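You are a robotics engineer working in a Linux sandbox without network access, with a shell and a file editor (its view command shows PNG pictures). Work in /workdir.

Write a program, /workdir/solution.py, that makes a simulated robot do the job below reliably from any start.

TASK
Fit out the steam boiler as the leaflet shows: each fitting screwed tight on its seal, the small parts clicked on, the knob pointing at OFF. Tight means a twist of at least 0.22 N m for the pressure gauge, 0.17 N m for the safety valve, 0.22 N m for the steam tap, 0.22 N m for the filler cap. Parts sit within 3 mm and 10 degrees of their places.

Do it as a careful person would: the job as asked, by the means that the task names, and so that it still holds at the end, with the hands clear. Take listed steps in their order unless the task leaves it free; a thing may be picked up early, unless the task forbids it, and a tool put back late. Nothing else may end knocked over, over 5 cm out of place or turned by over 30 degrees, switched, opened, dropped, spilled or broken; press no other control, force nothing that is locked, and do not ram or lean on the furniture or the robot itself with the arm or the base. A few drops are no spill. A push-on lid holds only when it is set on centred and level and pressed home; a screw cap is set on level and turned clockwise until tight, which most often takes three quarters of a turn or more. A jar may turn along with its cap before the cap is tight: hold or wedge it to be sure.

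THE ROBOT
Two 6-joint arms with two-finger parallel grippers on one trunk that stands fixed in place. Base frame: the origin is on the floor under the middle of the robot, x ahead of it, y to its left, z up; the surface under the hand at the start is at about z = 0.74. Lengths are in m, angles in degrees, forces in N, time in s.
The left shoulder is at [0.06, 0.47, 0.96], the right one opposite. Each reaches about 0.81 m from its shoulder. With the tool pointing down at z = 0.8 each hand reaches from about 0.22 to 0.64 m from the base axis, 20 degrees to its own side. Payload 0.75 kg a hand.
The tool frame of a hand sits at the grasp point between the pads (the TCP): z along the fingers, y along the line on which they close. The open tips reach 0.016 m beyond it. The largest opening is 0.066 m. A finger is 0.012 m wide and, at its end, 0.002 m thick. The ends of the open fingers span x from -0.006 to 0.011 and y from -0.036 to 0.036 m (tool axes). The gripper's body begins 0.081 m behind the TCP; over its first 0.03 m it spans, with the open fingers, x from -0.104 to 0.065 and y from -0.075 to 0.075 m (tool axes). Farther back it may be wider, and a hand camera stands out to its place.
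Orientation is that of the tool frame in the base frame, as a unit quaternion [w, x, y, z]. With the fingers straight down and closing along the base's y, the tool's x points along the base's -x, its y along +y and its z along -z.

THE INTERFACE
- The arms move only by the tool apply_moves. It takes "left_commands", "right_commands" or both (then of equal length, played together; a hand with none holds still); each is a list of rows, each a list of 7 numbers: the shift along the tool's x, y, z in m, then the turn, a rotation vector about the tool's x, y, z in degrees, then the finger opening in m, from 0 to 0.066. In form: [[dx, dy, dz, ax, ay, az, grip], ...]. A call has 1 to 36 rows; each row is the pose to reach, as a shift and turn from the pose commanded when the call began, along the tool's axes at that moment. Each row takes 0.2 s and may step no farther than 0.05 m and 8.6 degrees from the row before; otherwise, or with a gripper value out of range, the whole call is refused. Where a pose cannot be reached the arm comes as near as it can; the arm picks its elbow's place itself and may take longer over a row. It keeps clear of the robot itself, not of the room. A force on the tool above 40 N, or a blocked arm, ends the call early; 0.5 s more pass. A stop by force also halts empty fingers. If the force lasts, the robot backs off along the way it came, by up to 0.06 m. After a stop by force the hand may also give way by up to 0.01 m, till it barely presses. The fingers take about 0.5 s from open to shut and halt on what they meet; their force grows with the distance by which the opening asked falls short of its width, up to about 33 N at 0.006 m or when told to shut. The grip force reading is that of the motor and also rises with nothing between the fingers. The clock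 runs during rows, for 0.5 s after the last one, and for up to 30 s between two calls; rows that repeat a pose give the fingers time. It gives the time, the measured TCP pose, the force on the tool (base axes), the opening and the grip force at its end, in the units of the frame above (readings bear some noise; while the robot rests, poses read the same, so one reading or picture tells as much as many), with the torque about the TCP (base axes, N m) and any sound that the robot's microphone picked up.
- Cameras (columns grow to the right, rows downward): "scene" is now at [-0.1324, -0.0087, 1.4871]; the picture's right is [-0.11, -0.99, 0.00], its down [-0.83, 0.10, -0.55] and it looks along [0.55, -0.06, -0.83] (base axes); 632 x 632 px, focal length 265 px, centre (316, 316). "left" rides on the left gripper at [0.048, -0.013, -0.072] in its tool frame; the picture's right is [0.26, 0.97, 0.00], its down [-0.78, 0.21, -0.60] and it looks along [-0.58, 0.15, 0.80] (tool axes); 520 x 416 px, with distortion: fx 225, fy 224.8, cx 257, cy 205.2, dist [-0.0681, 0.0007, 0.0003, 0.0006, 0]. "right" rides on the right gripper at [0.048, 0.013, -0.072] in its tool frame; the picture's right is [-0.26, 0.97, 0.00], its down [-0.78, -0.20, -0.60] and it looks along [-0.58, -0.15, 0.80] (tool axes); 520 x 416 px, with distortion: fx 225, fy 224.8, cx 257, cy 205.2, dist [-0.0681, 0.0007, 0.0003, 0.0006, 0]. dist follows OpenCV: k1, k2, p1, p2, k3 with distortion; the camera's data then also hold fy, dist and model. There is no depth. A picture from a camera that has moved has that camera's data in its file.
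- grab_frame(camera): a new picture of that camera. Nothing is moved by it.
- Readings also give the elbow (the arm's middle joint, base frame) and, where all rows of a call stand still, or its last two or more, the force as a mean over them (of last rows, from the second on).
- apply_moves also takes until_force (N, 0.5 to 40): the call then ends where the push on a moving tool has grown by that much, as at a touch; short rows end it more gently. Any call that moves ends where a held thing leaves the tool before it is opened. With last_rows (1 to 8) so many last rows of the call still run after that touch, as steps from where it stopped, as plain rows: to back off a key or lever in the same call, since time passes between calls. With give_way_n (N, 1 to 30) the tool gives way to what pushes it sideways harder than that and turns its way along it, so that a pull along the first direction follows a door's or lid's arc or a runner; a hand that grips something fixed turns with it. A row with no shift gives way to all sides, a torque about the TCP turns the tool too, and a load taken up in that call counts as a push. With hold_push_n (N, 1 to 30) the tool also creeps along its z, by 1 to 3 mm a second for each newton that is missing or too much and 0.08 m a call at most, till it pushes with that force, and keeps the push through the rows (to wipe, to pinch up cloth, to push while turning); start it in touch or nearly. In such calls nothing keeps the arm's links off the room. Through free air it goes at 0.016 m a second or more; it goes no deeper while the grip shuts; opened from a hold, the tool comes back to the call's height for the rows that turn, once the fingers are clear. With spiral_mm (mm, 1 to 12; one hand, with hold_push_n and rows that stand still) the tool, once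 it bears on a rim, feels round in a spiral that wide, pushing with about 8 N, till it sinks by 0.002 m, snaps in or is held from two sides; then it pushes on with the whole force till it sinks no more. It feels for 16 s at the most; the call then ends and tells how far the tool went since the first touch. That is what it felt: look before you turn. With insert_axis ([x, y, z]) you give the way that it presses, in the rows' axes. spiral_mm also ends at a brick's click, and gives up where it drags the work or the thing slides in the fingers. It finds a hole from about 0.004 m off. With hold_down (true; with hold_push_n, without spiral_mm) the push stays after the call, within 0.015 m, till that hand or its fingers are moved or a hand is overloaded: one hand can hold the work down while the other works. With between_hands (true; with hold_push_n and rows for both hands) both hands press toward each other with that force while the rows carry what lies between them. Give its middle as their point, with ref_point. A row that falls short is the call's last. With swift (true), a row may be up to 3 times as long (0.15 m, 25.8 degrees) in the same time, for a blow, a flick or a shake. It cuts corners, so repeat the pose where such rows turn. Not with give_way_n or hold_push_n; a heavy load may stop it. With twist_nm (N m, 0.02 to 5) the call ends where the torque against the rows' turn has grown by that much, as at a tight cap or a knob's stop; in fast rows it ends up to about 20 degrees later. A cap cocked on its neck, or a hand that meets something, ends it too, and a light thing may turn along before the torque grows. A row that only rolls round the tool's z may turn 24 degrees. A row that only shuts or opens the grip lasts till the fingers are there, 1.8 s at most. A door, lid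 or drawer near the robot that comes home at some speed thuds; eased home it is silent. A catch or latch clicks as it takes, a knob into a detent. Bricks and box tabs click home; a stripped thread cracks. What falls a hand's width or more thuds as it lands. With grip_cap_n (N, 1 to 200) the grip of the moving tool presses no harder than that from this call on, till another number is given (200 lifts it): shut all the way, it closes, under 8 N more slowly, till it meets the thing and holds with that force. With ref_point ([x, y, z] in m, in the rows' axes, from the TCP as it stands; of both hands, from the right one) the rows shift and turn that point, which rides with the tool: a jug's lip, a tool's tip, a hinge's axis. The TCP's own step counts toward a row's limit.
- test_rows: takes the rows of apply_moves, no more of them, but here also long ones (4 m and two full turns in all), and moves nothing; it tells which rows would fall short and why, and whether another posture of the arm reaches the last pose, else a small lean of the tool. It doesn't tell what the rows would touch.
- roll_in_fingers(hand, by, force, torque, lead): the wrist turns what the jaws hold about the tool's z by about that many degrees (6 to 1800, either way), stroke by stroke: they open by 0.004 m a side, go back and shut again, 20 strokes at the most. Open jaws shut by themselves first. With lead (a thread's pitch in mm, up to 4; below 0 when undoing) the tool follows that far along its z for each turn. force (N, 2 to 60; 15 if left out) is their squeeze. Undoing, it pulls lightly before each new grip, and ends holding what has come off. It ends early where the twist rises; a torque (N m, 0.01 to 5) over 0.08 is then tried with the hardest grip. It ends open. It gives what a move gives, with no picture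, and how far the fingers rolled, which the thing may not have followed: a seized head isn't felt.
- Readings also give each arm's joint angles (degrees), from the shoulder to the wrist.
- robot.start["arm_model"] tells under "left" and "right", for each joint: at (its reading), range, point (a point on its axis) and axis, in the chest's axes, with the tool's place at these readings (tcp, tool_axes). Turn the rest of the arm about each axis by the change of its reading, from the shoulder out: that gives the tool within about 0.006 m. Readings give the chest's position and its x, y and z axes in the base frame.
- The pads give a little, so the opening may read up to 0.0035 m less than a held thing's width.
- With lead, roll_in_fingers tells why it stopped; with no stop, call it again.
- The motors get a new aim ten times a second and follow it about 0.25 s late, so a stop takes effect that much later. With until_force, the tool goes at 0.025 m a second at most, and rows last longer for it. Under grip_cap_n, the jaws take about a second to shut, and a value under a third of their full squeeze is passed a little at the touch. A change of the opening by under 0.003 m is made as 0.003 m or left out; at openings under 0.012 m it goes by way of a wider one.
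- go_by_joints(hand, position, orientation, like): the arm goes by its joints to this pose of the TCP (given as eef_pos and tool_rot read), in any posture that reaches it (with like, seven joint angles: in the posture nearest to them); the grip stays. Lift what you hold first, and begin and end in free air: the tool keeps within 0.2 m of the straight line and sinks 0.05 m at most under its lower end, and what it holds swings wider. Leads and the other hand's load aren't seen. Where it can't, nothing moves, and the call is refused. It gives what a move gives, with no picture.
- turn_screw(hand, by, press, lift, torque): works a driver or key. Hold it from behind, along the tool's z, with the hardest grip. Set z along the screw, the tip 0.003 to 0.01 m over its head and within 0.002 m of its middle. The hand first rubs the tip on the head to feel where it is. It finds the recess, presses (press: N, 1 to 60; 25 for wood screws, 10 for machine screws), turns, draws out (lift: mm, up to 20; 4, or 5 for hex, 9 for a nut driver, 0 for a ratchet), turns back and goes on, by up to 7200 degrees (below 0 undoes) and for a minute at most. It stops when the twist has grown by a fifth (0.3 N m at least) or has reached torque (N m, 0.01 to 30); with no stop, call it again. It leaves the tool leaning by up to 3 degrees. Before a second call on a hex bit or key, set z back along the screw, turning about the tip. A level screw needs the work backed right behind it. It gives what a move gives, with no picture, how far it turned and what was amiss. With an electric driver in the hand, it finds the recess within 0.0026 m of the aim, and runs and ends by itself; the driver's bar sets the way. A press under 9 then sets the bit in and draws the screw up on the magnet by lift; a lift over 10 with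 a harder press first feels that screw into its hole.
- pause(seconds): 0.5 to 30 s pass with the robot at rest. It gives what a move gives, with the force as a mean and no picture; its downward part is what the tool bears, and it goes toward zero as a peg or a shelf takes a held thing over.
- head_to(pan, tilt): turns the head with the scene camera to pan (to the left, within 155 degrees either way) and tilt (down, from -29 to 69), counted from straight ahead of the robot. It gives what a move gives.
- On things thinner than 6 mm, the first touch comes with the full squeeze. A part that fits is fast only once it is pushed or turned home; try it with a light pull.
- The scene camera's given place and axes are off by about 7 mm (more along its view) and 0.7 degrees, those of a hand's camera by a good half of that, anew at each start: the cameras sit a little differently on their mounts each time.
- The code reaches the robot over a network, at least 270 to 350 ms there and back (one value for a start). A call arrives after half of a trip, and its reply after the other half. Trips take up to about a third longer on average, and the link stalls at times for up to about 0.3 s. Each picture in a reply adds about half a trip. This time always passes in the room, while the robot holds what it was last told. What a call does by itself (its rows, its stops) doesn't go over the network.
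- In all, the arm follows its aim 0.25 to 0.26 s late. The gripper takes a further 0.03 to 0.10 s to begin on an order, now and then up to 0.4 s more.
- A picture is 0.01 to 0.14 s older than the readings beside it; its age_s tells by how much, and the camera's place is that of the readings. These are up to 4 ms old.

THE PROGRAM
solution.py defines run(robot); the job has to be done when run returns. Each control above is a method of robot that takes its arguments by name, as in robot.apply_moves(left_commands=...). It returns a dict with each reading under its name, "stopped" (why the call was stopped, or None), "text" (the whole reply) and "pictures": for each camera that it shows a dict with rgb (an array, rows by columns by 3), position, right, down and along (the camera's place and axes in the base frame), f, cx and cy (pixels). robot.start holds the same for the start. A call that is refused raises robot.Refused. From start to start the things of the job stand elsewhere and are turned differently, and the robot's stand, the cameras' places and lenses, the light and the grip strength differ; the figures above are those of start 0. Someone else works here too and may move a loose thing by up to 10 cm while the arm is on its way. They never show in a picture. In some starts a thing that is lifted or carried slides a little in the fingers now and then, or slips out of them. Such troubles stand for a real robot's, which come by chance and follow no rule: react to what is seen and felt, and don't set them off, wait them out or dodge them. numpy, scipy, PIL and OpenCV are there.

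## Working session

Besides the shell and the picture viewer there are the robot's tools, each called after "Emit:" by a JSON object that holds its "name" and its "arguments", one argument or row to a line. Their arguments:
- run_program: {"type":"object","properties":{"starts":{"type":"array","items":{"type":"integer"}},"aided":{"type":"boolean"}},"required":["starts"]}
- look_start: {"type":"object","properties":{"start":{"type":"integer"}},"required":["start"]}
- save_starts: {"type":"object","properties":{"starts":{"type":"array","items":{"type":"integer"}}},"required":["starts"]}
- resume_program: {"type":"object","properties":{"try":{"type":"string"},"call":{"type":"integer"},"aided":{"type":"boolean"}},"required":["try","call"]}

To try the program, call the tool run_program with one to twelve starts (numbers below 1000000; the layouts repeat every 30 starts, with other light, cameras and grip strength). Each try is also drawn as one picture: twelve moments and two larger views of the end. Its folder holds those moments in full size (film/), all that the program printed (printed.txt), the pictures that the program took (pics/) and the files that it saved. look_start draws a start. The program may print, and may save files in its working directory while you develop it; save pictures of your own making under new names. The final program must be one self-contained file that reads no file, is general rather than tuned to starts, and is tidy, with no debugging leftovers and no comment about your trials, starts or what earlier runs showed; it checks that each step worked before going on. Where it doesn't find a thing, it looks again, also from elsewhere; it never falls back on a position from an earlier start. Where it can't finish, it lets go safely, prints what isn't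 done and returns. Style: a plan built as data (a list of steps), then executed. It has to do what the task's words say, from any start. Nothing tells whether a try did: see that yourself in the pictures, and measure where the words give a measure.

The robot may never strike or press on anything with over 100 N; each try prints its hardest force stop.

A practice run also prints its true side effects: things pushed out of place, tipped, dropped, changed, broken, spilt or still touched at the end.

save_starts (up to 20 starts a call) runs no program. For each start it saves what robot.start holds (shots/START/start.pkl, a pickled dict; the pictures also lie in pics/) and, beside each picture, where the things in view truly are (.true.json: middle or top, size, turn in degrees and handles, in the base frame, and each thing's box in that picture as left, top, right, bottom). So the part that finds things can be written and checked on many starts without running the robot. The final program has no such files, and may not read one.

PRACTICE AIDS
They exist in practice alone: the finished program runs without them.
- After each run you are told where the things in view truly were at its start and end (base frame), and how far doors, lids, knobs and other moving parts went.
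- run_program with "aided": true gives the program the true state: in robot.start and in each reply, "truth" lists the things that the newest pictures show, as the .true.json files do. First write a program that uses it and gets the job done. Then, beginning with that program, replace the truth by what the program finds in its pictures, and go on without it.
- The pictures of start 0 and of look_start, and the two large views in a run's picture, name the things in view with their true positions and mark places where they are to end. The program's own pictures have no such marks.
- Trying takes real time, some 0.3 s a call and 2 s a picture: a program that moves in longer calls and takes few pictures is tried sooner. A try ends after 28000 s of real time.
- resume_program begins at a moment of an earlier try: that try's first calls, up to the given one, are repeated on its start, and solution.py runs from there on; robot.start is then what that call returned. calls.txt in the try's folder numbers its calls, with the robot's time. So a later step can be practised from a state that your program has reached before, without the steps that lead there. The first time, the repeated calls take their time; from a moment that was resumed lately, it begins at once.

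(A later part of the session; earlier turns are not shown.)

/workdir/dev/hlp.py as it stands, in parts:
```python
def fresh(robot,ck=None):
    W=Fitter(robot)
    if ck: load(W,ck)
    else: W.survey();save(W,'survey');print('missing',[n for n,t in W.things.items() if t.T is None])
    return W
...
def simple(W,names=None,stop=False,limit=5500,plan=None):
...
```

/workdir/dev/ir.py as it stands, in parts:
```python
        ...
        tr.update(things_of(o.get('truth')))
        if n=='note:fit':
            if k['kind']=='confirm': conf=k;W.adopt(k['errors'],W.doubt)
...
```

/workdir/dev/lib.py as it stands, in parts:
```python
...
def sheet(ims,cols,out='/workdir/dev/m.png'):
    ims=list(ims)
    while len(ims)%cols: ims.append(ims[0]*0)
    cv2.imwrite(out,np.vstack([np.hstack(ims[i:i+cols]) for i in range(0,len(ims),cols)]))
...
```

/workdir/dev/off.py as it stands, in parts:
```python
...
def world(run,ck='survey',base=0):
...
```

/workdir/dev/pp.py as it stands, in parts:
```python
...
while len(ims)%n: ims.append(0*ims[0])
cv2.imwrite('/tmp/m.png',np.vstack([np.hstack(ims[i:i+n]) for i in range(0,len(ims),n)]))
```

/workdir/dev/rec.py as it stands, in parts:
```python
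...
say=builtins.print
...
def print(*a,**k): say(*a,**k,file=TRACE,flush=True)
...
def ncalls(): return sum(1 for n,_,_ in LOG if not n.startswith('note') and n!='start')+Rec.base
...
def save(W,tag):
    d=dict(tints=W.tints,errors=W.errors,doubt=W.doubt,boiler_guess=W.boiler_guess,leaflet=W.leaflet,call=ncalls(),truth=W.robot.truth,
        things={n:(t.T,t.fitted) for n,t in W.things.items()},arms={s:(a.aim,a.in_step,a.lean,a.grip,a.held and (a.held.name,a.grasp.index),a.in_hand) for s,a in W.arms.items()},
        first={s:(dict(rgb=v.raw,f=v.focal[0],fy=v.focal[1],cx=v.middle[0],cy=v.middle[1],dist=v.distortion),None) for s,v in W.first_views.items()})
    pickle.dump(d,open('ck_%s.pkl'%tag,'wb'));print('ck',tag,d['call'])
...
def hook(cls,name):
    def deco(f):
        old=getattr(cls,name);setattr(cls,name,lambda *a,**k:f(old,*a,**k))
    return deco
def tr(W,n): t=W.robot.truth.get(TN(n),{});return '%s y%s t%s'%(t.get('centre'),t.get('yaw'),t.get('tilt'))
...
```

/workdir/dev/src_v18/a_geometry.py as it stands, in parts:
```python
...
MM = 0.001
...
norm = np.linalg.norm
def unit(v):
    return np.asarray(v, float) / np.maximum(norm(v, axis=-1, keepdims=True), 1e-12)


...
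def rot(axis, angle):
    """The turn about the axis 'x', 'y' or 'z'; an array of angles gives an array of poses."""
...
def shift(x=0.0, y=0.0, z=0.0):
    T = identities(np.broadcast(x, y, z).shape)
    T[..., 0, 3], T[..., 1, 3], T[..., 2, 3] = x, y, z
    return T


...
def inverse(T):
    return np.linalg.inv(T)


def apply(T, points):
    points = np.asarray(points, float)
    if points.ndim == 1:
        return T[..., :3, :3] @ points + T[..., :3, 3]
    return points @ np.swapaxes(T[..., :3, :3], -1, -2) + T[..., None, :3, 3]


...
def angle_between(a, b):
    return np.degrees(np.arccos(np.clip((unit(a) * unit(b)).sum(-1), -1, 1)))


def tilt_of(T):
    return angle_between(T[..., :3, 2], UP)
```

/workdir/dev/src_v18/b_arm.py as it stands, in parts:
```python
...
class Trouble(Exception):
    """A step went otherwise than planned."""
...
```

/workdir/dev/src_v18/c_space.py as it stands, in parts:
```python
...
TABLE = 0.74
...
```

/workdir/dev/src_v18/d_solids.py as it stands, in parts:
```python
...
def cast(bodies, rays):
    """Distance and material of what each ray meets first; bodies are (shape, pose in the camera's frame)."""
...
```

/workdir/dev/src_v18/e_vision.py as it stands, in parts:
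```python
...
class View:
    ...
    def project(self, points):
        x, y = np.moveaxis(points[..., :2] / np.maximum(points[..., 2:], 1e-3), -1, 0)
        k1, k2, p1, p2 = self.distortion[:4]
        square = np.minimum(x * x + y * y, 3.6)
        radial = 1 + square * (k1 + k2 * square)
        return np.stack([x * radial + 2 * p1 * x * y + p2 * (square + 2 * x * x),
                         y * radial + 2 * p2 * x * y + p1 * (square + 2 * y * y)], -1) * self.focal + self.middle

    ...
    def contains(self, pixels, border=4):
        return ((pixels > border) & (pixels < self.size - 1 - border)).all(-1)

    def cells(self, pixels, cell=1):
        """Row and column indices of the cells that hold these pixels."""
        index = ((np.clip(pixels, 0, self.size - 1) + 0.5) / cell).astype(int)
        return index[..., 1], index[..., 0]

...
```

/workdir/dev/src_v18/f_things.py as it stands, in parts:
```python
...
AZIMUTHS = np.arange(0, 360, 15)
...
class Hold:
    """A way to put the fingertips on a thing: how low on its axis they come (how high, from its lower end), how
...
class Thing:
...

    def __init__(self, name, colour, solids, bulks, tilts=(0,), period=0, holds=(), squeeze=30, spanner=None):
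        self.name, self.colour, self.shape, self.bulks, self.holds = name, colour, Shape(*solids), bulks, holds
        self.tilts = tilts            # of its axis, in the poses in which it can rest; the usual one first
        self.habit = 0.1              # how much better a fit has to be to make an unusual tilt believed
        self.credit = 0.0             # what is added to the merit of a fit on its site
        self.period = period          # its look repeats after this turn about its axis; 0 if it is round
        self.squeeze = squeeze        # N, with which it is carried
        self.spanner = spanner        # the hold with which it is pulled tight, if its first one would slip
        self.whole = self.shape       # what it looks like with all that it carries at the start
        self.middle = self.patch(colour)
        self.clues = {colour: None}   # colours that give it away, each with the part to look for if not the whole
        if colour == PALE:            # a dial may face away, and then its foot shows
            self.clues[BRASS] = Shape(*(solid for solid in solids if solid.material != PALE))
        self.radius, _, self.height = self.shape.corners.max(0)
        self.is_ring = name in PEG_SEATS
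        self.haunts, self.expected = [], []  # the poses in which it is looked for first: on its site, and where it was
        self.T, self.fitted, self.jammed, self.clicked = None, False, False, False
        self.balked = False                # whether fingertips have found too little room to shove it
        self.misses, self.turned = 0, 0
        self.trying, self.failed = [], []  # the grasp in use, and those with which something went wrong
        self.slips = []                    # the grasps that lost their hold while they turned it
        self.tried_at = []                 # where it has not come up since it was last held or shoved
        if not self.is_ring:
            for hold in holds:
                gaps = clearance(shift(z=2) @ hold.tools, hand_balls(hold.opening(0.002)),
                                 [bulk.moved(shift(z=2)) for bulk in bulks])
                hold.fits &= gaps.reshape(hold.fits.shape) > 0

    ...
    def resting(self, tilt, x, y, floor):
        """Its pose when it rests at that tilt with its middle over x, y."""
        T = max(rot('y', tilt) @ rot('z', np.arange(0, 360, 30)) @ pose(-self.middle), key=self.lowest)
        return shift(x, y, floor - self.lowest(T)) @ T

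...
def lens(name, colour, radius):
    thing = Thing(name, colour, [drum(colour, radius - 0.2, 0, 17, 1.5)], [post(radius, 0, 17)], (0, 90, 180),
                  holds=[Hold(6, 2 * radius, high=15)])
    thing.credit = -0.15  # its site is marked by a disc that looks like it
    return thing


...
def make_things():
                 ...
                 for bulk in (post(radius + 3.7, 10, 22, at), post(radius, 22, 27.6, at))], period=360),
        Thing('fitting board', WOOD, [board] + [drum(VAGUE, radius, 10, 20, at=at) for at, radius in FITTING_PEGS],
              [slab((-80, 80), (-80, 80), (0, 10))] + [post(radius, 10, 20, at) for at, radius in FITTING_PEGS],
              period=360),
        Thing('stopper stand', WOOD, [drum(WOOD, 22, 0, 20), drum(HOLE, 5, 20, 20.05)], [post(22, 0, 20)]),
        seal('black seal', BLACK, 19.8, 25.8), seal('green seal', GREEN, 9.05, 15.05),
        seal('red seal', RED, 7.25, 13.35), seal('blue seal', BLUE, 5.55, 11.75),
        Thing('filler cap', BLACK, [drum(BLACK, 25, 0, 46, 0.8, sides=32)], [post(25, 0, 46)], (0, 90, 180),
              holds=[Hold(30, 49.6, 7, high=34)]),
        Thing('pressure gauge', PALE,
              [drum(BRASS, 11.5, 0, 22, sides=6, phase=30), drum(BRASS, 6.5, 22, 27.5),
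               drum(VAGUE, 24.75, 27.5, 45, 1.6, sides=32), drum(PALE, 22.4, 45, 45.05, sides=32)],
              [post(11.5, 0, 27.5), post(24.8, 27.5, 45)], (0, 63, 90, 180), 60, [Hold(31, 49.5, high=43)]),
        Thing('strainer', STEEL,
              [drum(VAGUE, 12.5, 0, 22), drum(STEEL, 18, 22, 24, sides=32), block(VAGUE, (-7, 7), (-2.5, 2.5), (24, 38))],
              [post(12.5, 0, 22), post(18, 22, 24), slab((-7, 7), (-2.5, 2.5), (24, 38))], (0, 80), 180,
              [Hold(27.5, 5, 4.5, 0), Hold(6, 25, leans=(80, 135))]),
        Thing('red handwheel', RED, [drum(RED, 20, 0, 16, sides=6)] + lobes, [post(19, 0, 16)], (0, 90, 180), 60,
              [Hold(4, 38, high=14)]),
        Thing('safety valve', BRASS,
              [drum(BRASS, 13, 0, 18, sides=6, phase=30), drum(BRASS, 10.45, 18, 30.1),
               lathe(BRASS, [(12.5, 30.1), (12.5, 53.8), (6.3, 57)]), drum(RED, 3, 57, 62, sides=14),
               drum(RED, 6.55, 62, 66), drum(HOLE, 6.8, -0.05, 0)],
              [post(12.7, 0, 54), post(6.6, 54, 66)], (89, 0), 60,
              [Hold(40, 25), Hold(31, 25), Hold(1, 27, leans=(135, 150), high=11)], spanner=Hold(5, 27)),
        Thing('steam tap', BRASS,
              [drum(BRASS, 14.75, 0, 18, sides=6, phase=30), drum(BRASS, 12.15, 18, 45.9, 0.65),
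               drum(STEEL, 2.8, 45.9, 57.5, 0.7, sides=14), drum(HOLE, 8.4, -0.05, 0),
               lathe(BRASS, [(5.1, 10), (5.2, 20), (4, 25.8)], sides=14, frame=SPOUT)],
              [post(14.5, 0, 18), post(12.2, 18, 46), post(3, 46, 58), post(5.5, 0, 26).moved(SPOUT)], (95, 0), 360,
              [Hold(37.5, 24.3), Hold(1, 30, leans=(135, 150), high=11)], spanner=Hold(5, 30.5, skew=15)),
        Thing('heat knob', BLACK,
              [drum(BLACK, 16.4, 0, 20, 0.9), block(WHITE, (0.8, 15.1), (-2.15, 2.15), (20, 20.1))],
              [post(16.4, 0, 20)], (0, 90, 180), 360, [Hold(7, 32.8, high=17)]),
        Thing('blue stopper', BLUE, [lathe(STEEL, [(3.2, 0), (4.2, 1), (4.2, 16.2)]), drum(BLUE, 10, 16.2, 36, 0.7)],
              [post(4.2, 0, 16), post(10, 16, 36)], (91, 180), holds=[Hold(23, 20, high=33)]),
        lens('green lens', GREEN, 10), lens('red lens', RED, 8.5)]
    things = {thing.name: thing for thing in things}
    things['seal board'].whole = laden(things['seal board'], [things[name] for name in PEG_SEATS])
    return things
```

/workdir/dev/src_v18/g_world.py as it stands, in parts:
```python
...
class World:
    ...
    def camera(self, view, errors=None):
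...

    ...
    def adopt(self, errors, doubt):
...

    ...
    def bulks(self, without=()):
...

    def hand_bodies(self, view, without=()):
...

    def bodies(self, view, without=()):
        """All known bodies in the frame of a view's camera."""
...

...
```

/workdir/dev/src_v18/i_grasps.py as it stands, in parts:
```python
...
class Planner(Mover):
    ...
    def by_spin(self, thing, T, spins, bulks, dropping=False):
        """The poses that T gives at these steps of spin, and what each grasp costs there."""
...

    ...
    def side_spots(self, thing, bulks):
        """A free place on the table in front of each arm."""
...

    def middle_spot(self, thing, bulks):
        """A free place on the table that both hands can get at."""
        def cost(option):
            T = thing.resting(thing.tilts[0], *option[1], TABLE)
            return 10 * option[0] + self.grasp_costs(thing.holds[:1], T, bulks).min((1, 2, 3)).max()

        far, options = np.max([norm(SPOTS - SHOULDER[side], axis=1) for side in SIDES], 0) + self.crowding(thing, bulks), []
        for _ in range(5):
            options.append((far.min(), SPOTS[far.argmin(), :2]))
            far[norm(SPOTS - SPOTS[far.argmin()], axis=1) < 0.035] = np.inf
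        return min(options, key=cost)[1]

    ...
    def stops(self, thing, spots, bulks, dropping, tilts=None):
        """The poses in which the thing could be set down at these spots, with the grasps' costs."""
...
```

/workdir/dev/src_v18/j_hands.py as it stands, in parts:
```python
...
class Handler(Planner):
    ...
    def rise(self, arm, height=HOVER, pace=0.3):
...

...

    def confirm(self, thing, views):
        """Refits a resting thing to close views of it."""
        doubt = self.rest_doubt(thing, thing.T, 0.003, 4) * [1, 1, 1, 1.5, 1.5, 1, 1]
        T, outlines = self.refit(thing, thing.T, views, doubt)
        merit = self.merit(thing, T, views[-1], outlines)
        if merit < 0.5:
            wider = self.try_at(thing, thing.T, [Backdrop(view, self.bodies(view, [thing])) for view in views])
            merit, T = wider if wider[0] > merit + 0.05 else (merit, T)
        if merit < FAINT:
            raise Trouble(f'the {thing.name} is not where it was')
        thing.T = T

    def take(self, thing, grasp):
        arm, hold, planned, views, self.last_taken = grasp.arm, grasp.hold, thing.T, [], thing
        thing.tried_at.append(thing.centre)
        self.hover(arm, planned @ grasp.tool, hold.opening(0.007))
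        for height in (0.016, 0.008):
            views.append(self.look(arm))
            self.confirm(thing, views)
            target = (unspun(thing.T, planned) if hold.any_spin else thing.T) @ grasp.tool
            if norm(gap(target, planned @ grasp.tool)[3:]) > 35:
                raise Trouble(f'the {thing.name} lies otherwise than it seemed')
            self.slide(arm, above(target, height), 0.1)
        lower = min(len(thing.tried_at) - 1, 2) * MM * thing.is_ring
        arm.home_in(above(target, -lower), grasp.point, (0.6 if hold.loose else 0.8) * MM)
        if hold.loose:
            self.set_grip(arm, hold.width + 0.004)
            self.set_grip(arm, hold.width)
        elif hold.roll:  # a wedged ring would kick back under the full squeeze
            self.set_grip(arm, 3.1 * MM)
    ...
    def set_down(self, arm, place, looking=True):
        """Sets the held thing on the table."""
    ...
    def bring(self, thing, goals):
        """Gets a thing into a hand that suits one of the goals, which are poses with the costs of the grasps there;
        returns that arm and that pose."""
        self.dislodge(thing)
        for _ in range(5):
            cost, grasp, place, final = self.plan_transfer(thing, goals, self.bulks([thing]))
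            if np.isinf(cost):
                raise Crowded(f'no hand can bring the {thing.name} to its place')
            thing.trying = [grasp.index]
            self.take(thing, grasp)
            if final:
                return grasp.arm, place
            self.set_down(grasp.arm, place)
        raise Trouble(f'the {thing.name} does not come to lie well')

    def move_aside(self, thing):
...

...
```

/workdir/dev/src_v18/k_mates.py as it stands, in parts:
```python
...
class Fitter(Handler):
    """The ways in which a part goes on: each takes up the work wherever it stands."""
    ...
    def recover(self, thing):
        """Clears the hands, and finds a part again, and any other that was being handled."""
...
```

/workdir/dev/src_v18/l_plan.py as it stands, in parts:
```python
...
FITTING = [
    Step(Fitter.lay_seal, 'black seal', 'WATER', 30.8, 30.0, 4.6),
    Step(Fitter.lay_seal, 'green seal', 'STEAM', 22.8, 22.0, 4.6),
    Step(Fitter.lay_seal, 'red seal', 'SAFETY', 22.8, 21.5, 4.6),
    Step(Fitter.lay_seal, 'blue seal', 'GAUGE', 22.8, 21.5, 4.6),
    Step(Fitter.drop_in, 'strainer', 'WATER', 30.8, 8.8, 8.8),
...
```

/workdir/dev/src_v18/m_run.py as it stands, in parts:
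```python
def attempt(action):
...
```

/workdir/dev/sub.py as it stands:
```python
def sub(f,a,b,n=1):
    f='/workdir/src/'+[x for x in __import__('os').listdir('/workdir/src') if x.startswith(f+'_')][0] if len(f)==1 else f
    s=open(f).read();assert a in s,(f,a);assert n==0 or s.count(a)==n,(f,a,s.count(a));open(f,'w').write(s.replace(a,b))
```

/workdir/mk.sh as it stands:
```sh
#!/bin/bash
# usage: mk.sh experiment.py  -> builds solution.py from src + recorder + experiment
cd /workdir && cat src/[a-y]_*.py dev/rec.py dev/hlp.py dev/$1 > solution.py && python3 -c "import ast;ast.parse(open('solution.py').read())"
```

```bash
cd /workdir; cat > dev/e31.py <<'E'
def main(robot):
    W=fresh(robot)
    for n in ('filler cap','red handwheel','green lens','red lens','heat knob'):
        th=W.things[n];CUR[0]=n
        for k in range(3):
            try:
                if k: W.recover(th)
                W.set_down(*W.bring(th,[(T,c) for T,c in W.stops(th,W.side_spots(th,W.bulks()),W.bulks(),True,[180])] or [g for x,y in W.side_spots(th,W.bulks()) for g in W.by_spin(th,th.resting(180,x,y,TABLE),range(24),W.bulks(),True)]))
                say(n,'flipped',tr(W,n));break
            except Trouble as e: say(n,e,tr(W,n));print(n,e)
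    attempt(W.withdraw);save(W,'flipped');say(ncalls())
E
./mk.sh e31.py; grep -n "tilt < 160" src/*.py
```

```text
src/g_world.py:327:        views, lying = [backdrop.view for backdrop in backdrops], 20 < tilt < 160
src/i_grasps.py:114:                for yaw in [0] if tilt == 0 else range(0, 360 * (tilt < 160), 30):
```

Emit:
{"name": "run_program", "arguments": {
  "starts": [1,5],
  "aided": true
}}

```text
start 1: the program ran to its end; ended at 619 s after 298 calls; force stops 0; side effects: none; picture: runs/105_start1/film.png
truly, at the start (base frame, m): blue seal middle [0.507, 0.446, 0.764], turned -89.0 degrees; red seal middle [0.509, 0.376, 0.764], turned -89.0 degrees; green seal middle [0.582, 0.448, 0.764], turned -89.0 degrees; black seal middle [0.584, 0.378, 0.764], turned -89.0 degrees; strainer middle [0.413, 0.493, 0.759], turned 38.0 degrees; pressure gauge middle [0.33, -0.059, 0.762], turned 100.0 degrees; safety valve middle [0.553, -0.322, 0.762], turned -156.0 degrees; filler cap middle [0.459, -0.173, 0.763], turned 165.0 degrees; red handwheel middle [0.369, 0.024, 0.748], turned -173.0 degrees; red lamp lens middle [0.399, 0.274, 0.748], turned -76.0 degrees; green lamp lens middle [0.341, 0.134, 0.748], turned -123.0 degrees; heat knob middle [0.592, -0.402, 0.75], turned -164.0 degrees; blue outlet stopper middle [0.361, -0.346, 0.75], turned -136.0 degrees; stopper stand middle [0.355, -0.155, 0.75], turned -90.0 degrees
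truly, at the end (base frame, m): 
filler cap the filler cap is not where it was [0.383, -0.233, 0.763] y163.0 t0
filler cap flipped [0.451, -0.315, 0.763] y-3.0 t180
red handwheel flipped [0.369, 0.024, 0.748] y-173.0 t0
green lens flipped [0.341, 0.134, 0.748] y-123.0 t0
red lens flipped [0.399, 0.274, 0.748] y-76.0 t0
heat knob flipped [0.592, -0.402, 0.75] y-164.0 t0
298

start 5: the program ran to its end; ended at 1078 s after 545 calls; force stops 0; side effects: none; picture: runs/105_start5/film.png
truly, at the start (base frame, m): red seal middle [0.475, 0.34, 0.764], turned -101.0 degrees; green seal middle [0.562, 0.394, 0.764], turned -101.0 degrees; black seal middle [0.548, 0.326, 0.764], turned -101.0 degrees; strainer middle [0.343, 0.398, 0.759], turned -115.0 degrees; pressure gauge middle [0.604, -0.074, 0.762], turned -105.0 degrees; safety valve middle [0.354, -0.378, 0.753], turned -91.0 degrees; steam tap middle [0.525, -0.176, 0.751], turned 84.0 degrees; filler cap middle [0.359, -0.439, 0.763], turned -54.0 degrees; red handwheel middle [0.307, -0.246, 0.748], turned 153.0 degrees; red lamp lens middle [0.296, 0.169, 0.748], turned 131.0 degrees; heat knob middle [0.724, -0.22, 0.75], turned 177.0 degrees; blue outlet stopper middle [0.383, -0.137, 0.75], turned 97.0 degrees; stopper stand middle [0.305, -0.155, 0.75], turned -90.0 degrees; fitting board middle [0.439, -0.294, 0.75], turned -81.0 degrees; seal board middle [0.521, 0.367, 0.754], turned -101.0 degrees
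truly, at the end (base frame, m): red seal middle [0.475, 0.34, 0.764], turned -101.0 degrees; green seal middle [0.562, 0.394, 0.764], turned -101.0 degrees; black seal middle [0.548, 0.326, 0.764], turned -101.0 degrees; strainer middle [0.343, 0.398, 0.759], turned -115.0 degrees; pressure gauge middle [0.604, -0.074, 0.762], turned -105.0 degrees; safety valve middle [0.337, 0.292, 0.752], turned -3.0 degrees; steam tap middle [0.525, -0.176, 0.751], turned 84.0 degrees; filler cap middle [0.471, -0.461, 0.763], turned -138.0 degrees; red handwheel middle [0.375, -0.483, 0.748], turned 57.0 degrees; red lamp lens middle [0.396, 0.37, 0.748], turned 116.0 degrees; heat knob middle [0.304, -0.349, 0.75], turned 160.0 degrees; blue outlet stopper middle [0.383, -0.137, 0.75], turned 97.0 degrees; fitting board middle [0.439, -0.294, 0.75], turned -81.0 degrees; seal board middle [0.521, 0.367, 0.754], turned -101.0 degrees; stopper stand middle [0.305, -0.155, 0.75], turned -90.0 degrees
filler cap flipped [0.471, -0.461, 0.763] y-138.0 t180
red handwheel flipped [0.375, -0.483, 0.748] y57.0 t180
green lens something is in the way of the left hand [0.555, 0.205, 0.748] y34.0 t0
green lens no hand can bring the green lens to its place [0.555, 0.205, 0.748] y34.0 t0
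green lens no hand can bring the green lens to its place [0.555, 0.205, 0.748] y34.0 t0
red lens no free way for the left arm [0.296, 0.169, 0.748] y131.0 t0
red lens the red lens is not where it was [0.394, 0.261, 0.754] y79.0 t175
red lens flipped [0.396, 0.37, 0.748] y116.0 t0
heat knob flipped [0.304, -0.349, 0.75] y160.0 t180
545
```

```bash
cd /workdir; cut -c1-170 runs/105_start1/trace.txt; echo; cut -c1-170 runs/105_start5/trace.txt
```

```text
ck survey 52
missing []
 take filler cap c52 right hold 0 lean 45 [0.459, -0.173, 0.763] y165.0 t0
filler cap the filler cap is not where it was
 take filler cap c63 right hold 0 lean 45 [0.383, -0.233, 0.763] y163.0 t0
  held c73 w48.4 g33 [0.66, 0.67] [-0.4 -0.3  0.7  0.1  0.1  0.1] [0.382, -0.231, 0.802] y163.0 t0
  set c85 [ 425. -300.  765.] t91 [0.428, -0.292, 0.765] y-179.0 t90
 take filler cap c85 right hold 0 lean 44 [0.428, -0.292, 0.765] y-179.0 t90
  held c96 w48.1 g33 [0.72, 0.72] [ 0.  -0.2  0.1  0.9 -0.2 -0.9] [0.429, -0.292, 0.805] y-180.0 t90
  set c110 [ 449. -325.  763.] t180 [0.451, -0.315, 0.763] y-3.0 t180
 take red handwheel c110 left hold 0 lean 45 [0.369, 0.024, 0.748] y-173.0 t0
  held c121 w36.9 g34 [0.81, 0.81] [ 1.  -0.1  0.3  0.8  0.5  0.1] [0.369, 0.024, 0.748] y-173.0 t0
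  set c132 [397. 350. 761.] t85 [0.369, 0.024, 0.748] y-173.0 t0
 take red handwheel c132 left hold 0 lean 50 [0.369, 0.024, 0.748] y-173.0 t0
  held c143 w36.8 g32 [0.96, 0.92] [-0.2 -0.2 -1.8  0.6 -0.2  0.4] [0.369, 0.024, 0.748] y-173.0 t0
  set c155 [400. 348. 749.] t180 [0.369, 0.024, 0.748] y-173.0 t0
 take green lens c155 left hold 0 lean 45 [0.341, 0.134, 0.748] y-123.0 t0
  held c165 w18.6 g33 [0.77, 0.78] [ 1.3 -0.1 -0.3  0.7  0.1 -0.7] [0.341, 0.134, 0.748] y-123.0 t0
  set c175 [363. 421. 748.] t90 [0.341, 0.134, 0.748] y-123.0 t0
 take green lens c175 left hold 0 lean 45 [0.341, 0.134, 0.748] y-123.0 t0
  held c188 w18.7 g32 [0.75, 0.73] [ 0.4 -0.  -0.9  0.2  0.1  0.2] [0.341, 0.134, 0.748] y-123.0 t0
  set c198 [363. 420. 747.] t180 [0.341, 0.134, 0.748] y-123.0 t0
 take red lens c198 left hold 0 lean 53 [0.399, 0.274, 0.748] y-76.0 t0
  held c211 w15.7 g33 [0.79, 0.79] [-0.4  0.1 -0.5  0.  -0.2 -0.1] [0.399, 0.274, 0.748] y-76.0 t0
  set c221 [434. 276. 747.] t93 [0.399, 0.274, 0.748] y-76.0 t0
 take red lens c221 left hold 0 lean 42 [0.399, 0.274, 0.748] y-76.0 t0
  held c231 w15.9 g34 [0.85, 0.81] [-0.4  0.2  1.2  0.4 -0.5 -0.4] [0.399, 0.274, 0.748] y-76.0 t0
  set c241 [350. 299. 747.] t180 [0.399, 0.274, 0.748] y-76.0 t0
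 take heat knob c241 right hold 0 lean 45 [0.592, -0.402, 0.75] y-164.0 t0
  held c254 w31.6 g33 [0.79, 0.77] [-1.   0.1  0.7  0.6  0.2 -1.4] [0.592, -0.402, 0.75] y-164.0 t0
  set c267 [ 374. -267.  757.] t87 [0.592, -0.402, 0.75] y-164.0 t0
 take heat knob c267 right hold 0 lean 45 [0.592, -0.402, 0.75] y-164.0 t0
  held c279 w32.4 g33 [0.71, 0.71] [  -0.7   -0.1    0.2 -128.1    4.3 -100. ] [0.592, -0.402, 0.75] y-164.0 t0
  set c291 [ 376. -262.  751.] t180 [0.592, -0.402, 0.75] y-164.0 t0
ck flipped 298

ck survey 53
missing []
 take filler cap c53 right hold 0 lean 45 [0.359, -0.439, 0.763] y-54.0 t0
  held c72 w48.1 g33 [0.63, 0.64] [ 1.2 -0.  -1.9 -0.1 -0.  -0.1] [0.353, -0.441, 0.803] y-54.0 t1
  set c82 [ 434. -453.  766.] t88 [0.432, -0.459, 0.765] y150.0 t90
 take filler cap c82 right hold 0 lean 47 [0.432, -0.459, 0.765] y150.0 t90
  held c93 w49.0 g33 [0.7, 0.66] [-1.5  0.5  1.4 -0.1  0.3  0.1] [0.433, -0.459, 0.804] y149.0 t90
  set c105 [ 471. -453.  761.] t180 [0.471, -0.461, 0.763] y-138.0 t180
 take red handwheel c105 right hold 0 lean 45 [0.307, -0.246, 0.748] y153.0 t0
  held c117 w36.8 g33 [0.85, 0.82] [ 0.4 -0.2  0.6  1.7 -0.3  1.7] [0.305, -0.247, 0.787] y153.0 t1
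  set c127 [ 379. -480.  763.] t85 [0.378, -0.483, 0.759] y-163.0 t83
 take red handwheel c127 right hold 0 lean 50 [0.378, -0.483, 0.759] y-163.0 t83
  held c137 w36.8 g33 [0.92, 0.9] [ 1.9  0.1  0.3  0.5  0.1 -0.6] [0.373, -0.482, 0.797] y-163.0 t82
  set c149 [ 377. -480.  751.] t180 [0.375, -0.483, 0.748] y57.0 t180
 take safety valve c153 right hold 0 lean 11 [0.354, -0.378, 0.753] y-91.0 t89
  held c165 w23.7 g33 [0.83, 0.77] [-0.6  0.   0.2 10.  -0.5  0.6] [0.351, -0.379, 0.791] y-27.0 t90
  set c177 [292.  -0. 751.] t90 [0.293, -0.004, 0.752] y-66.0 t90
 take safety valve c177 left hold 0 lean 2 [0.293, -0.004, 0.752] y-66.0 t90
  held c191 w23.7 g33 [0.7, 0.69] [-0.1 -0.1 -0.3 -1.6 -0.3  0. ] [0.291, 0.001, 0.788] y-66.0 t90
  set c201 [327. 301. 752.] t90 [0.334, 0.293, 0.752] y-176.0 t90
 take safety valve c201 left hold 2 lean 45 [0.334, 0.293, 0.752] y-176.0 t90
  held c211 w27.4 g33 [0.81, 0.78] [-0.7 -0.   0.7  0.3  0.4  0.7] [0.335, 0.293, 0.792] y-176.0 t90
  shove green lens c211 t422 [552. 155. 748.] tilt 0 [0.558, 0.152, 0.748] y33.0 t0 2.7 left rake way 75 h12
  sink c227 n10 [-1.4  1.5 -3.7  0.6  0.7] w27.4 F18 [0.558, 0.152, 0.748] y33.0 t0 
   creep c234 [-1.  0. -5.] [-2, -2, -10, 7, -2, -5, -5] F12
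  shove green lens c253 t503 [549. 185. 748.] tilt 0 [0.555, 0.18, 0.748] y40.0 t0 1.8 left rake way 90 h14
  sink c270 n11 [ 1.1 -0.7  0.1  0.3 -0. ] w26.9 F9 [0.555, 0.18, 0.748] y40.0 t0 
   creep c276 [-1. -1. -1.] [0, -2, -1, -2, -3, -1] F27
  set c300 [327. 300. 753.] t89 [0.337, 0.292, 0.752] y-3.0 t90
 take green lens c302 left hold 0 lean 38 [0.555, 0.205, 0.748] y34.0 t0
green lens something is in the way of the left hand
green lens no hand can bring the green lens to its place
green lens no hand can bring the green lens to its place
 take red lens c328 left hold 0 lean 45 [0.296, 0.169, 0.748] y131.0 t0
red lens no free way for the left arm
 take red lens c337 left hold 0 lean 52 [0.296, 0.169, 0.748] y131.0 t0
  held c350 w16.1 g33 [0.97, 0.96] [ 0.6  0.  -0.1 -0.  -0.1  0. ] [0.299, 0.169, 0.788] y131.0 t0
  set c362 [389. 263. 748.] t90 [0.397, 0.26, 0.748] y-29.0 t90
 take red lens c362 left hold 0 lean 1 [0.397, 0.26, 0.748] y-29.0 t90
  held c378 w15.9 g33 [0.85, 0.85] [ 0.7  0.  -0.4  0.   0.4  0.6] [0.396, 0.261, 0.788] y-29.0 t90
  set c389 [387. 265. 748.] t90 [0.394, 0.262, 0.748] y-150.0 t90
 take red lens c389 left hold 0 lean 45 [0.394, 0.262, 0.748] y-150.0 t90
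  held c402 w15.6 g33 [0.77, 0.76] [ 1.3  0.1 -0.2  1.1  0.7  1.1] [0.398, 0.263, 0.789] y-146.0 t90
red lens the red lens is not where it was
 take red lens c422 left hold 0 lean 45 [0.394, 0.261, 0.754] y79.0 t175
  held c434 w15.6 g33 [0.46, 0.29] [-0.8 -0.   2.  -0.   7.1 -0. ] [0.396, 0.26, 0.789] y81.0 t179
  set c443 [386. 265. 747.] t89 [0.395, 0.261, 0.748] y-96.0 t90
 take red lens c443 left hold 0 lean 15 [0.395, 0.261, 0.748] y-96.0 t90
  held c456 w15.9 g34 [0.87, 0.88] [0.7 0.1 0.7 0.  0.3 0.4] [0.393, 0.263, 0.782] y-94.0 t91
  set c466 [385. 263. 747.] t92 [0.393, 0.261, 0.748] y31.0 t90
 take red lens c466 left hold 0 lean 43 [0.393, 0.261, 0.748] y31.0 t90
  held c479 w15.9 g33 [0.87, 0.84] [ 0.4  0.  -0.2  1.6  0.9  1.5] [0.395, 0.262, 0.788] y32.0 t89
  set c490 [387. 373. 749.] t180 [0.396, 0.37, 0.748] y116.0 t0
 take heat knob c490 right hold 0 lean 52 [0.724, -0.22, 0.75] y177.0 t0
  held c503 w32.2 g33 [0.48, 0.49] [-1.6  0.2  0.1 -0.2 -0.6 -0.1] [0.725, -0.221, 0.789] y177.0 t0
  set c513 [ 305. -347.  757.] t90 [0.306, -0.35, 0.756] y-4.0 t90
 take heat knob c513 right hold 0 lean 45 [0.306, -0.35, 0.756] y-4.0 t90
  held c524 w31.7 g33 [0.53, 0.53] [  0.7   0.1  -0.5 -72.9  -0.2  72.7] [0.306, -0.351, 0.796] y-4.0 t90
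  set c538 [ 304. -348.  751.] t180 [0.304, -0.349, 0.75] y160.0 t180
ck flipped 545
```

```bash
cd /workdir/dev; cat > t200.py <<'E'
from off import *
ims=[]
for run in ('105_start1','105_start5'):
    W,V=world(run)
    for i,(n,a,o) in enumerate(W.L):
        if n=='note:fit' and a['kind']=='confirm' and a['name'] in ('filler cap','red handwheel','green lens','red lens','heat knob') and tilt_of(a['T'])>45:
            v=V(W.cnt[i]);W.adopt(a['errors'],W.doubt);th=W.things[a['name']];T=inverse(W.camera(v))@a['T']
            f=-unit(T[:3,3])@T[:3,2]
            if f>0.3: continue
            uv=v.project(apply(T,th.shape.corners));lo,hi=uv.min(0),uv.max(0);m=(lo+hi)/2;h=80;k=h/(max((hi-lo).max(),30)*.7)
            im=cv2.warpAffine(v.rgb[:,:,::-1].copy(),np.array([[k,0,h-k*m[0]],[0,k,h-k*m[1]]]),(160,160),flags=cv2.INTER_CUBIC)
            im=np.ascontiguousarray(im[::-1,::-1]);cv2.putText(im,'%s %d %.2f'%(run[-1],W.cnt[i],f),(3,14),0,.45,(255,255,255),1);ims.append(im)
sheet(ims,8,'/tmp/m.png');print(len(ims))
E
python - < t200.py
```

```text
33
```

View /tmp/m.png

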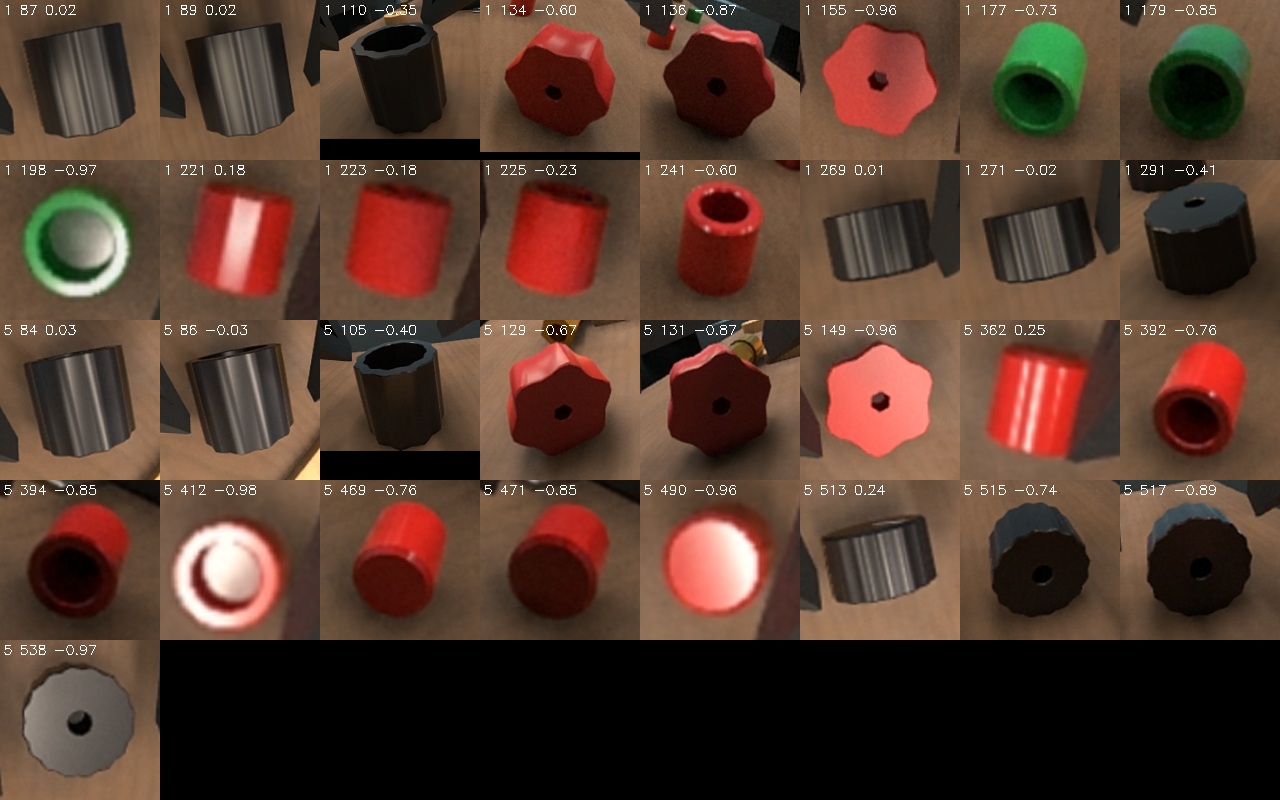

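```bash
cd /workdir/dev; cat > t201.py <<'E'
from off import *
BORE={'filler cap':19.6,'red handwheel':3,'green lens':6.5,'red lens':4.9,'heat knob':3}
def hollow(W,th,T,v):
    T=inverse(W.camera(v))@T
    facing=-unit(apply(T,th.middle))@T[:3,2]
    T=T@shift(z=th.height*(facing>0));facing=-unit(T[:3,3])@T[:3,2]
    radii=(BORE[th.name]+np.array([-2.4,-1.6,-0.8,1.2,2]))*MM
    pts=apply(T,(radii[:,None,None]*rot('z',AZIMUTHS)[:,:3,0]).reshape(-1,3))
    px=v.project(pts)
    shows=(v.contains(px)&(cast(W.hand_bodies(v),unit(pts))[0]>norm(pts,axis=1))).reshape(5,-1).all(0)
    light=v.rgb[v.cells(px)].max(-1).reshape(5,-1)+4.0
    r=light[:3].min(0)/light[3:].max(0)
    return facing,shows.mean(),(np.quantile(r[shows],[.3,.5]) if shows.any() else [1,1])
rows=[];crops=[]
for run in ['105_start1','105_start5']+sorted(os.path.basename(f) for f in glob.glob('/workdir/runs/10[01]_*')+glob.glob('/workdir/runs/09[789]_*')):
    try: W,V=world(run)
    except Exception as e: continue
    for i,(n,a,o) in enumerate(W.L):
        if n=='note:fit' and a['kind']=='confirm' and a['name'] in BORE and a['merit']>.3:
            try: v=V(W.cnt[i])
            except Exception: continue
            W.adopt(a['errors'],W.doubt);th=W.things[a['name']]
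            f,s,q=hollow(W,th,a['T'],v)
            if abs(f)>.25 and s>.5:
                T=inverse(W.camera(v))@a['T'];uv=v.project(apply(T,th.shape.corners));lo,hi=uv.min(0),uv.max(0);m=(lo+hi)/2;h=64;k=h/(max((hi-lo).max(),30)*.7)
                im=cv2.warpAffine(v.rgb[:,:,::-1].copy(),np.array([[k,0,h-k*m[0]],[0,k,h-k*m[1]]]),(128,128),flags=cv2.INTER_CUBIC)
                rows.append((run,W.cnt[i],a['name'],f,s,q[0],q[1],a['merit'],im))
pickle.dump(rows,open('/tmp/rows.pkl','wb'))
for n in BORE:
    R=[r for r in rows if r[2]==n]
    up=sorted([r for r in R if r[3]>0],key=lambda r:r[5]);dn=sorted([r for r in R if r[3]<0],key=lambda r:-r[5])
    print(n,len(up),len(dn))
    print('  closed',['%s c%d f%.2f %.2f %.2f m%.2f'%(r[0],r[1],r[3],r[5],r[6],r[7]) for r in up[:5]])
    print('  open',['%s c%d f%.2f %.2f %.2f'%(r[0],r[1],r[3],r[5],r[6]) for r in dn[:8]])
E
time python - < t201.py
```

```text
filler cap 73 2
  closed ['100_start201 c611 f0.91 0.73 0.86 m0.69', '100_start201 c606 f0.95 0.75 0.87 m0.59', '100_start201 c613 f0.87 0.78 0.85 m0.61', '098_start187 c849 f0.93 0.84 0.88 m0.55', '098_start187 c851 f0.89 0.86 0.93 m0.53']
  open ['105_start5 c105 f-0.40 0.66 0.84', '105_start1 c110 f-0.35 0.10 0.11']
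red handwheel 35 6
  closed ['099_start196 c1252 f0.58 0.89 0.96 m0.89', '100_start204 c1539 f0.93 0.91 0.99 m0.90', '099_start196 c1250 f0.73 0.94 1.00 m0.92', '105_start1 c132 f0.29 0.95 0.96 m0.96', '099_start192 c1462 f0.85 0.96 0.97 m0.83']
  open ['105_start5 c131 f-0.87 0.25 0.26', '105_start1 c155 f-0.96 0.24 0.28', '105_start5 c149 f-0.96 0.23 0.24', '105_start1 c134 f-0.60 0.22 0.27', '105_start1 c136 f-0.87 0.21 0.25', '105_start5 c129 f-0.67 0.20 0.23']
green lens 38 3
  closed ['105_start5 c257 f0.96 0.87 0.90 m0.58', '100_start202 c1312 f0.83 0.89 0.91 m0.78', '105_start5 c304 f0.98 0.91 0.93 m0.66', '105_start5 c215 f0.97 0.92 0.96 m0.62', '100_start202 c1310 f0.90 0.94 0.97 m0.80']
  open ['105_start1 c177 f-0.73 0.33 0.54', '105_start1 c198 f-0.97 0.31 0.54', '105_start1 c179 f-0.85 0.19 0.35']
red lens 59 6
  closed ['105_start5 c443 f0.79 0.36 0.50 m0.96', '105_start5 c445 f0.28 0.76 0.90 m0.96', '105_start5 c447 f0.32 0.80 0.87 m0.95', '100_start203 c1913 f0.95 0.80 0.89 m0.49', '105_start5 c389 f0.28 0.84 0.92 m0.94']
  open ['105_start5 c490 f-0.96 1.00 1.00', '105_start5 c469 f-0.76 0.60 0.90', '105_start5 c471 f-0.85 0.57 0.89', '105_start5 c392 f-0.76 0.33 0.39', '105_start1 c241 f-0.60 0.27 0.28', '105_start5 c394 f-0.85 0.21 0.29']
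heat knob 33 4
  closed ['098_start184 c1737 f0.77 0.48 0.65 m0.76', '098_start184 c1739 f0.67 0.49 0.71 m0.64', '099_start192 c1673 f0.94 0.69 0.91 m0.51', '099_start194 c1753 f0.90 0.78 0.84 m0.85', '100_start202 c1467 f0.94 0.79 0.87 m0.85']
  open ['105_start5 c515 f-0.74 0.14 0.15', '105_start5 c517 f-0.89 0.13 0.15', '105_start5 c538 f-0.97 0.07 0.09', '105_start1 c291 f-0.41 0.07 0.07']
real	0m23.698s
user	0m22.129s
sys	0m0.841s
```

```bash
cd /workdir/dev; cat > t202.py <<'E'
from sub import sub
sub('f',"holds=(), squeeze=30, spanner=None):","holds=(), squeeze=30, spanner=None, bore=0):")
sub('f',"        self.whole = self.shape  ","        self.bore = bore * MM         # radius of the hole in its lower end, if nothing else tells its ends apart\n        self.whole = self.shape  ")
sub('f',"holds=[Hold(6, 2 * radius, high=15)])","holds=[Hold(6, 2 * radius, high=15)], bore=radius - 3.5)")
sub('f',"holds=[Hold(30, 49.6, 7, high=34)]),","holds=[Hold(30, 49.6, 7, high=34)], bore=19.6),")
sub('f',"[Hold(4, 38, high=14)]),","[Hold(4, 38, high=14)], bore=3),")
sub('f',"[Hold(7, 32.8, high=17)]),","[Hold(7, 32.8, high=17)], bore=3),")
sub('j','''    def confirm(self, thing, views):
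''','''    def end_shade(self, thing, T, view):
        """How squarely the camera faces the thing's upper end (below 0, its lower one), and how light the middle of
        that end is against its rim."""
        T = inverse(self.camera(view)) @ T
        T = T @ shift(z=thing.height * (T[:3, 3] @ T[:3, 2] < 0))
        radii = np.interp([0.55, 0.7, 0.87, 1.3, 1.5], (0, 1, 2), (0, thing.bore, thing.radius))
        points = apply(T, np.kron(radii[:, None], rot('z', AZIMUTHS)[:, :3, 0]))
        pixels = view.project(points)
        shows = view.contains(pixels) & (cast(self.bodies(view, [thing]), unit(points))[0] > norm(points, axis=1))
        shows, light = shows.reshape(5, -1).all(0), view.rgb[view.cells(pixels)].max(1).reshape(5, -1) + 4.0
        if shows.mean() < 0.6:
            return 0.0, 1.0
        return -unit(T[:3, 3]) @ T[:3, 2], np.median((light[:3].min(0) / light[3:].max(0))[shows])

    def confirm(self, thing, views):
''')
sub('j','''"""Refits a resting thing to close views of it."""''','''"""Refits a resting thing to close views of it, and sees at which end its hole is."""''')
sub('j','''            raise Trouble(f'the {thing.name} is not where it was')
        thing.T = T
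''','''            raise Trouble(f'the {thing.name} is not where it was')
        facing, shade = self.end_shade(thing, T, views[-1]) if thing.bore else (0, 1)
        upended = facing > 0.3 and shade < 0.6 or facing < -0.6 and shade > 0.85
        thing.T = T @ shift(z=thing.height) @ rot('x', 180) if upended else T
''')
sub('j','''    def take(self, thing, grasp):
''','''    def take(self, thing, grasp):
        """Takes a thing, unless it turns out to lie the other way round."""
''')
sub('j','''            self.confirm(thing, views)
            target = (unspun''','''            self.confirm(thing, views)
            if angle_between(thing.T[:3, 2], planned[:3, 2]) > 145:
                return self.rise(arm)
            target = (unspun''')
sub('j','''        for _ in range(5):
            cost, grasp, place, final''','''        for _ in range(7):
            cost, grasp, place, final''')
sub('j','''            self.take(thing, grasp)
            if final:''','''            self.take(thing, grasp)
            if grasp.arm.held is None:
                continue
            if final:''')
E
python - < t202.py; grep -n "self.take(" ../src/*.py
sed -i 's/f,s,q=hollow(W,th,a\[.T.\],v)/f,q=W.end_shade(th,a["T"],v);s=1;q=[q,q]/' t201.py; sed -i 's/W.adopt(a\[.errors.\],W.doubt);th=/[setattr(t,"T",None) for t in W.things.values()];W.adopt(a["errors"],W.doubt);th=/' t201.py; python - < t201.py
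cat > e32.py <<'E'
@hook(Handler,'end_shade')
def _(old,W,th,T,v):
    r=old(W,th,T,v);print('    shade c%d %.2f %.2f'%(ncalls(),*r));return r
def main(robot):
    W=fresh(robot,'105_start1:flipped' if robot.start['time']<800 else '105_start5:flipped')
    for n in ('filler cap','red handwheel','green lens','red lens','heat knob'):
        th=W.things[n]
        if tilt_of(th.T)>90: th.T=th.T@shift(z=th.height)@rot('x',180)
    simple(W,plan=[FITTING[5]._replace(action=Fitter.set_on),FITTING[9]._replace(action=lambda W,th,s:W.move_aside(th))]+FITTING[10:12]+FITTING[13:])
E
cd ..; ./mk.sh e32.py
```

```text
../src/j_hands.py:194:            self.take(thing, grasp)
filler cap 73 5
  closed ['101_start56 c956 f0.89 0.76 0.76 m0.70', '099_start194 c1041 f0.94 0.78 0.78 m0.58', '100_start200 c717 f0.94 0.79 0.79 m0.63', '100_start201 c611 f0.91 0.81 0.81 m0.69', '100_start201 c606 f0.95 0.81 0.81 m0.59']
  open ['105_start1 c89 f-0.40 1.10 1.10', '105_start1 c87 f-0.33 1.01 1.01', '105_start5 c84 f-0.32 0.87 0.87', '105_start5 c105 f-0.40 0.16 0.16', '105_start1 c110 f-0.35 0.10 0.10']
red handwheel 35 6
  closed ['105_start1 c113 f0.63 0.94 0.94 m0.76', '099_start194 c1544 f0.99 0.94 0.94 m0.95', '100_start201 c1266 f0.48 0.96 0.96 m0.78', '100_start204 c1539 f0.93 0.97 0.97 m0.90', '099_start196 c1252 f0.58 0.97 0.97 m0.89']
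  open ['105_start5 c131 f-0.87 0.30 0.30', '105_start1 c134 f-0.60 0.29 0.29', '105_start1 c155 f-0.96 0.25 0.25', '105_start5 c129 f-0.67 0.25 0.25', '105_start5 c149 f-0.96 0.25 0.25', '105_start1 c136 f-0.87 0.24 0.24']
green lens 38 3
  closed ['105_start5 c257 f0.96 0.90 0.90 m0.58', '105_start5 c304 f0.98 0.92 0.92 m0.66', '100_start202 c1312 f0.83 0.93 0.93 m0.78', '098_start187 c1422 f0.95 0.96 0.96 m0.77', '100_start202 c1310 f0.90 0.96 0.96 m0.80']
  open ['105_start1 c198 f-0.97 0.55 0.55', '105_start1 c177 f-0.73 0.54 0.54', '105_start1 c179 f-0.85 0.29 0.29']
red lens 57 6
  closed ['105_start5 c443 f0.79 0.51 0.51 m0.96', '105_start5 c447 f0.32 0.88 0.88 m0.95', '100_start203 c1913 f0.95 0.89 0.89 m0.49', '105_start5 c445 f0.28 0.90 0.90 m0.96', '105_start5 c426 f0.95 0.94 0.94 m0.32']
  open ['105_start5 c490 f-0.96 1.00 1.00', '105_start5 c471 f-0.85 0.95 0.95', '105_start5 c469 f-0.76 0.94 0.94', '105_start5 c392 f-0.76 0.39 0.39', '105_start5 c394 f-0.85 0.32 0.32', '105_start1 c241 f-0.60 0.29 0.29']
heat knob 33 4
  closed ['098_start184 c1739 f0.67 0.91 0.91 m0.64', '098_start184 c1737 f0.77 0.92 0.92 m0.76', '105_start5 c493 f0.50 0.97 0.97 m0.67', '099_start194 c1753 f0.90 0.97 0.97 m0.85', '098_start182 c1990 f0.93 0.97 0.97 m0.79']
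  open ['105_start5 c517 f-0.89 0.16 0.16', '105_start5 c515 f-0.74 0.15 0.15', '105_start5 c538 f-0.97 0.08 0.08', '105_start1 c291 f-0.41 0.08 0.08']
```

Emit:
{"name": "resume_program", "arguments": {
  "try": "105_start1",
  "call": 298,
  "aided": true
}}

```text
start 1: the program ran to its end; ended at 1604 s after 565 calls; force stops 1, the hardest at 40 N; side effects: none; picture: runs/106_start1/film.png
truly, at the start (base frame, m): blue seal middle [0.507, 0.446, 0.764], turned -89.0 degrees; red seal middle [0.509, 0.376, 0.764], turned -89.0 degrees; green seal middle [0.582, 0.448, 0.764], turned -89.0 degrees; black seal middle [0.584, 0.378, 0.764], turned -89.0 degrees; strainer middle [0.413, 0.493, 0.759], turned 38.0 degrees; pressure gauge middle [0.33, -0.059, 0.762], turned 100.0 degrees; safety valve middle [0.553, -0.322, 0.762], turned -156.0 degrees; filler cap middle [0.459, -0.173, 0.763], turned 165.0 degrees; red handwheel middle [0.369, 0.024, 0.748], turned -173.0 degrees; red lamp lens middle [0.399, 0.274, 0.748], turned -76.0 degrees; green lamp lens middle [0.341, 0.134, 0.748], turned -123.0 degrees; heat knob middle [0.592, -0.402, 0.75], turned -164.0 degrees; blue outlet stopper middle [0.361, -0.346, 0.75], turned -136.0 degrees; stopper stand middle [0.355, -0.155, 0.75], turned -90.0 degrees
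truly, at the end (base frame, m): blue seal middle [0.507, 0.446, 0.764], turned -89.0 degrees; red seal middle [0.509, 0.376, 0.764], turned -89.0 degrees; green seal middle [0.582, 0.448, 0.764], turned -89.0 degrees; black seal middle [0.584, 0.378, 0.764], turned -89.0 degrees; strainer middle [0.413, 0.493, 0.759], turned 38.0 degrees; pressure gauge middle [0.33, -0.059, 0.762], turned 100.0 degrees; safety valve middle [0.553, -0.322, 0.762], turned -156.0 degrees; filler cap middle [0.453, 0.155, 0.878], turned 26.0 degrees; red handwheel middle [0.428, 0.275, 0.748], turned -86.0 degrees; red lamp lens middle [0.479, 0.085, 0.849], turned 135.0 degrees; green lamp lens middle [0.433, 0.085, 0.849], turned 35.0 degrees; heat knob middle [0.45, 0.02, 0.85], turned -90.0 degrees; blue outlet stopper middle [0.361, -0.346, 0.75], turned -136.0 degrees; stopper stand middle [0.355, -0.155, 0.75], turned -90.0 degrees; seal board middle [0.548, 0.412, 0.754], turned -89.0 degrees
END t1604 cpu 41 c863 filler cap +2
```

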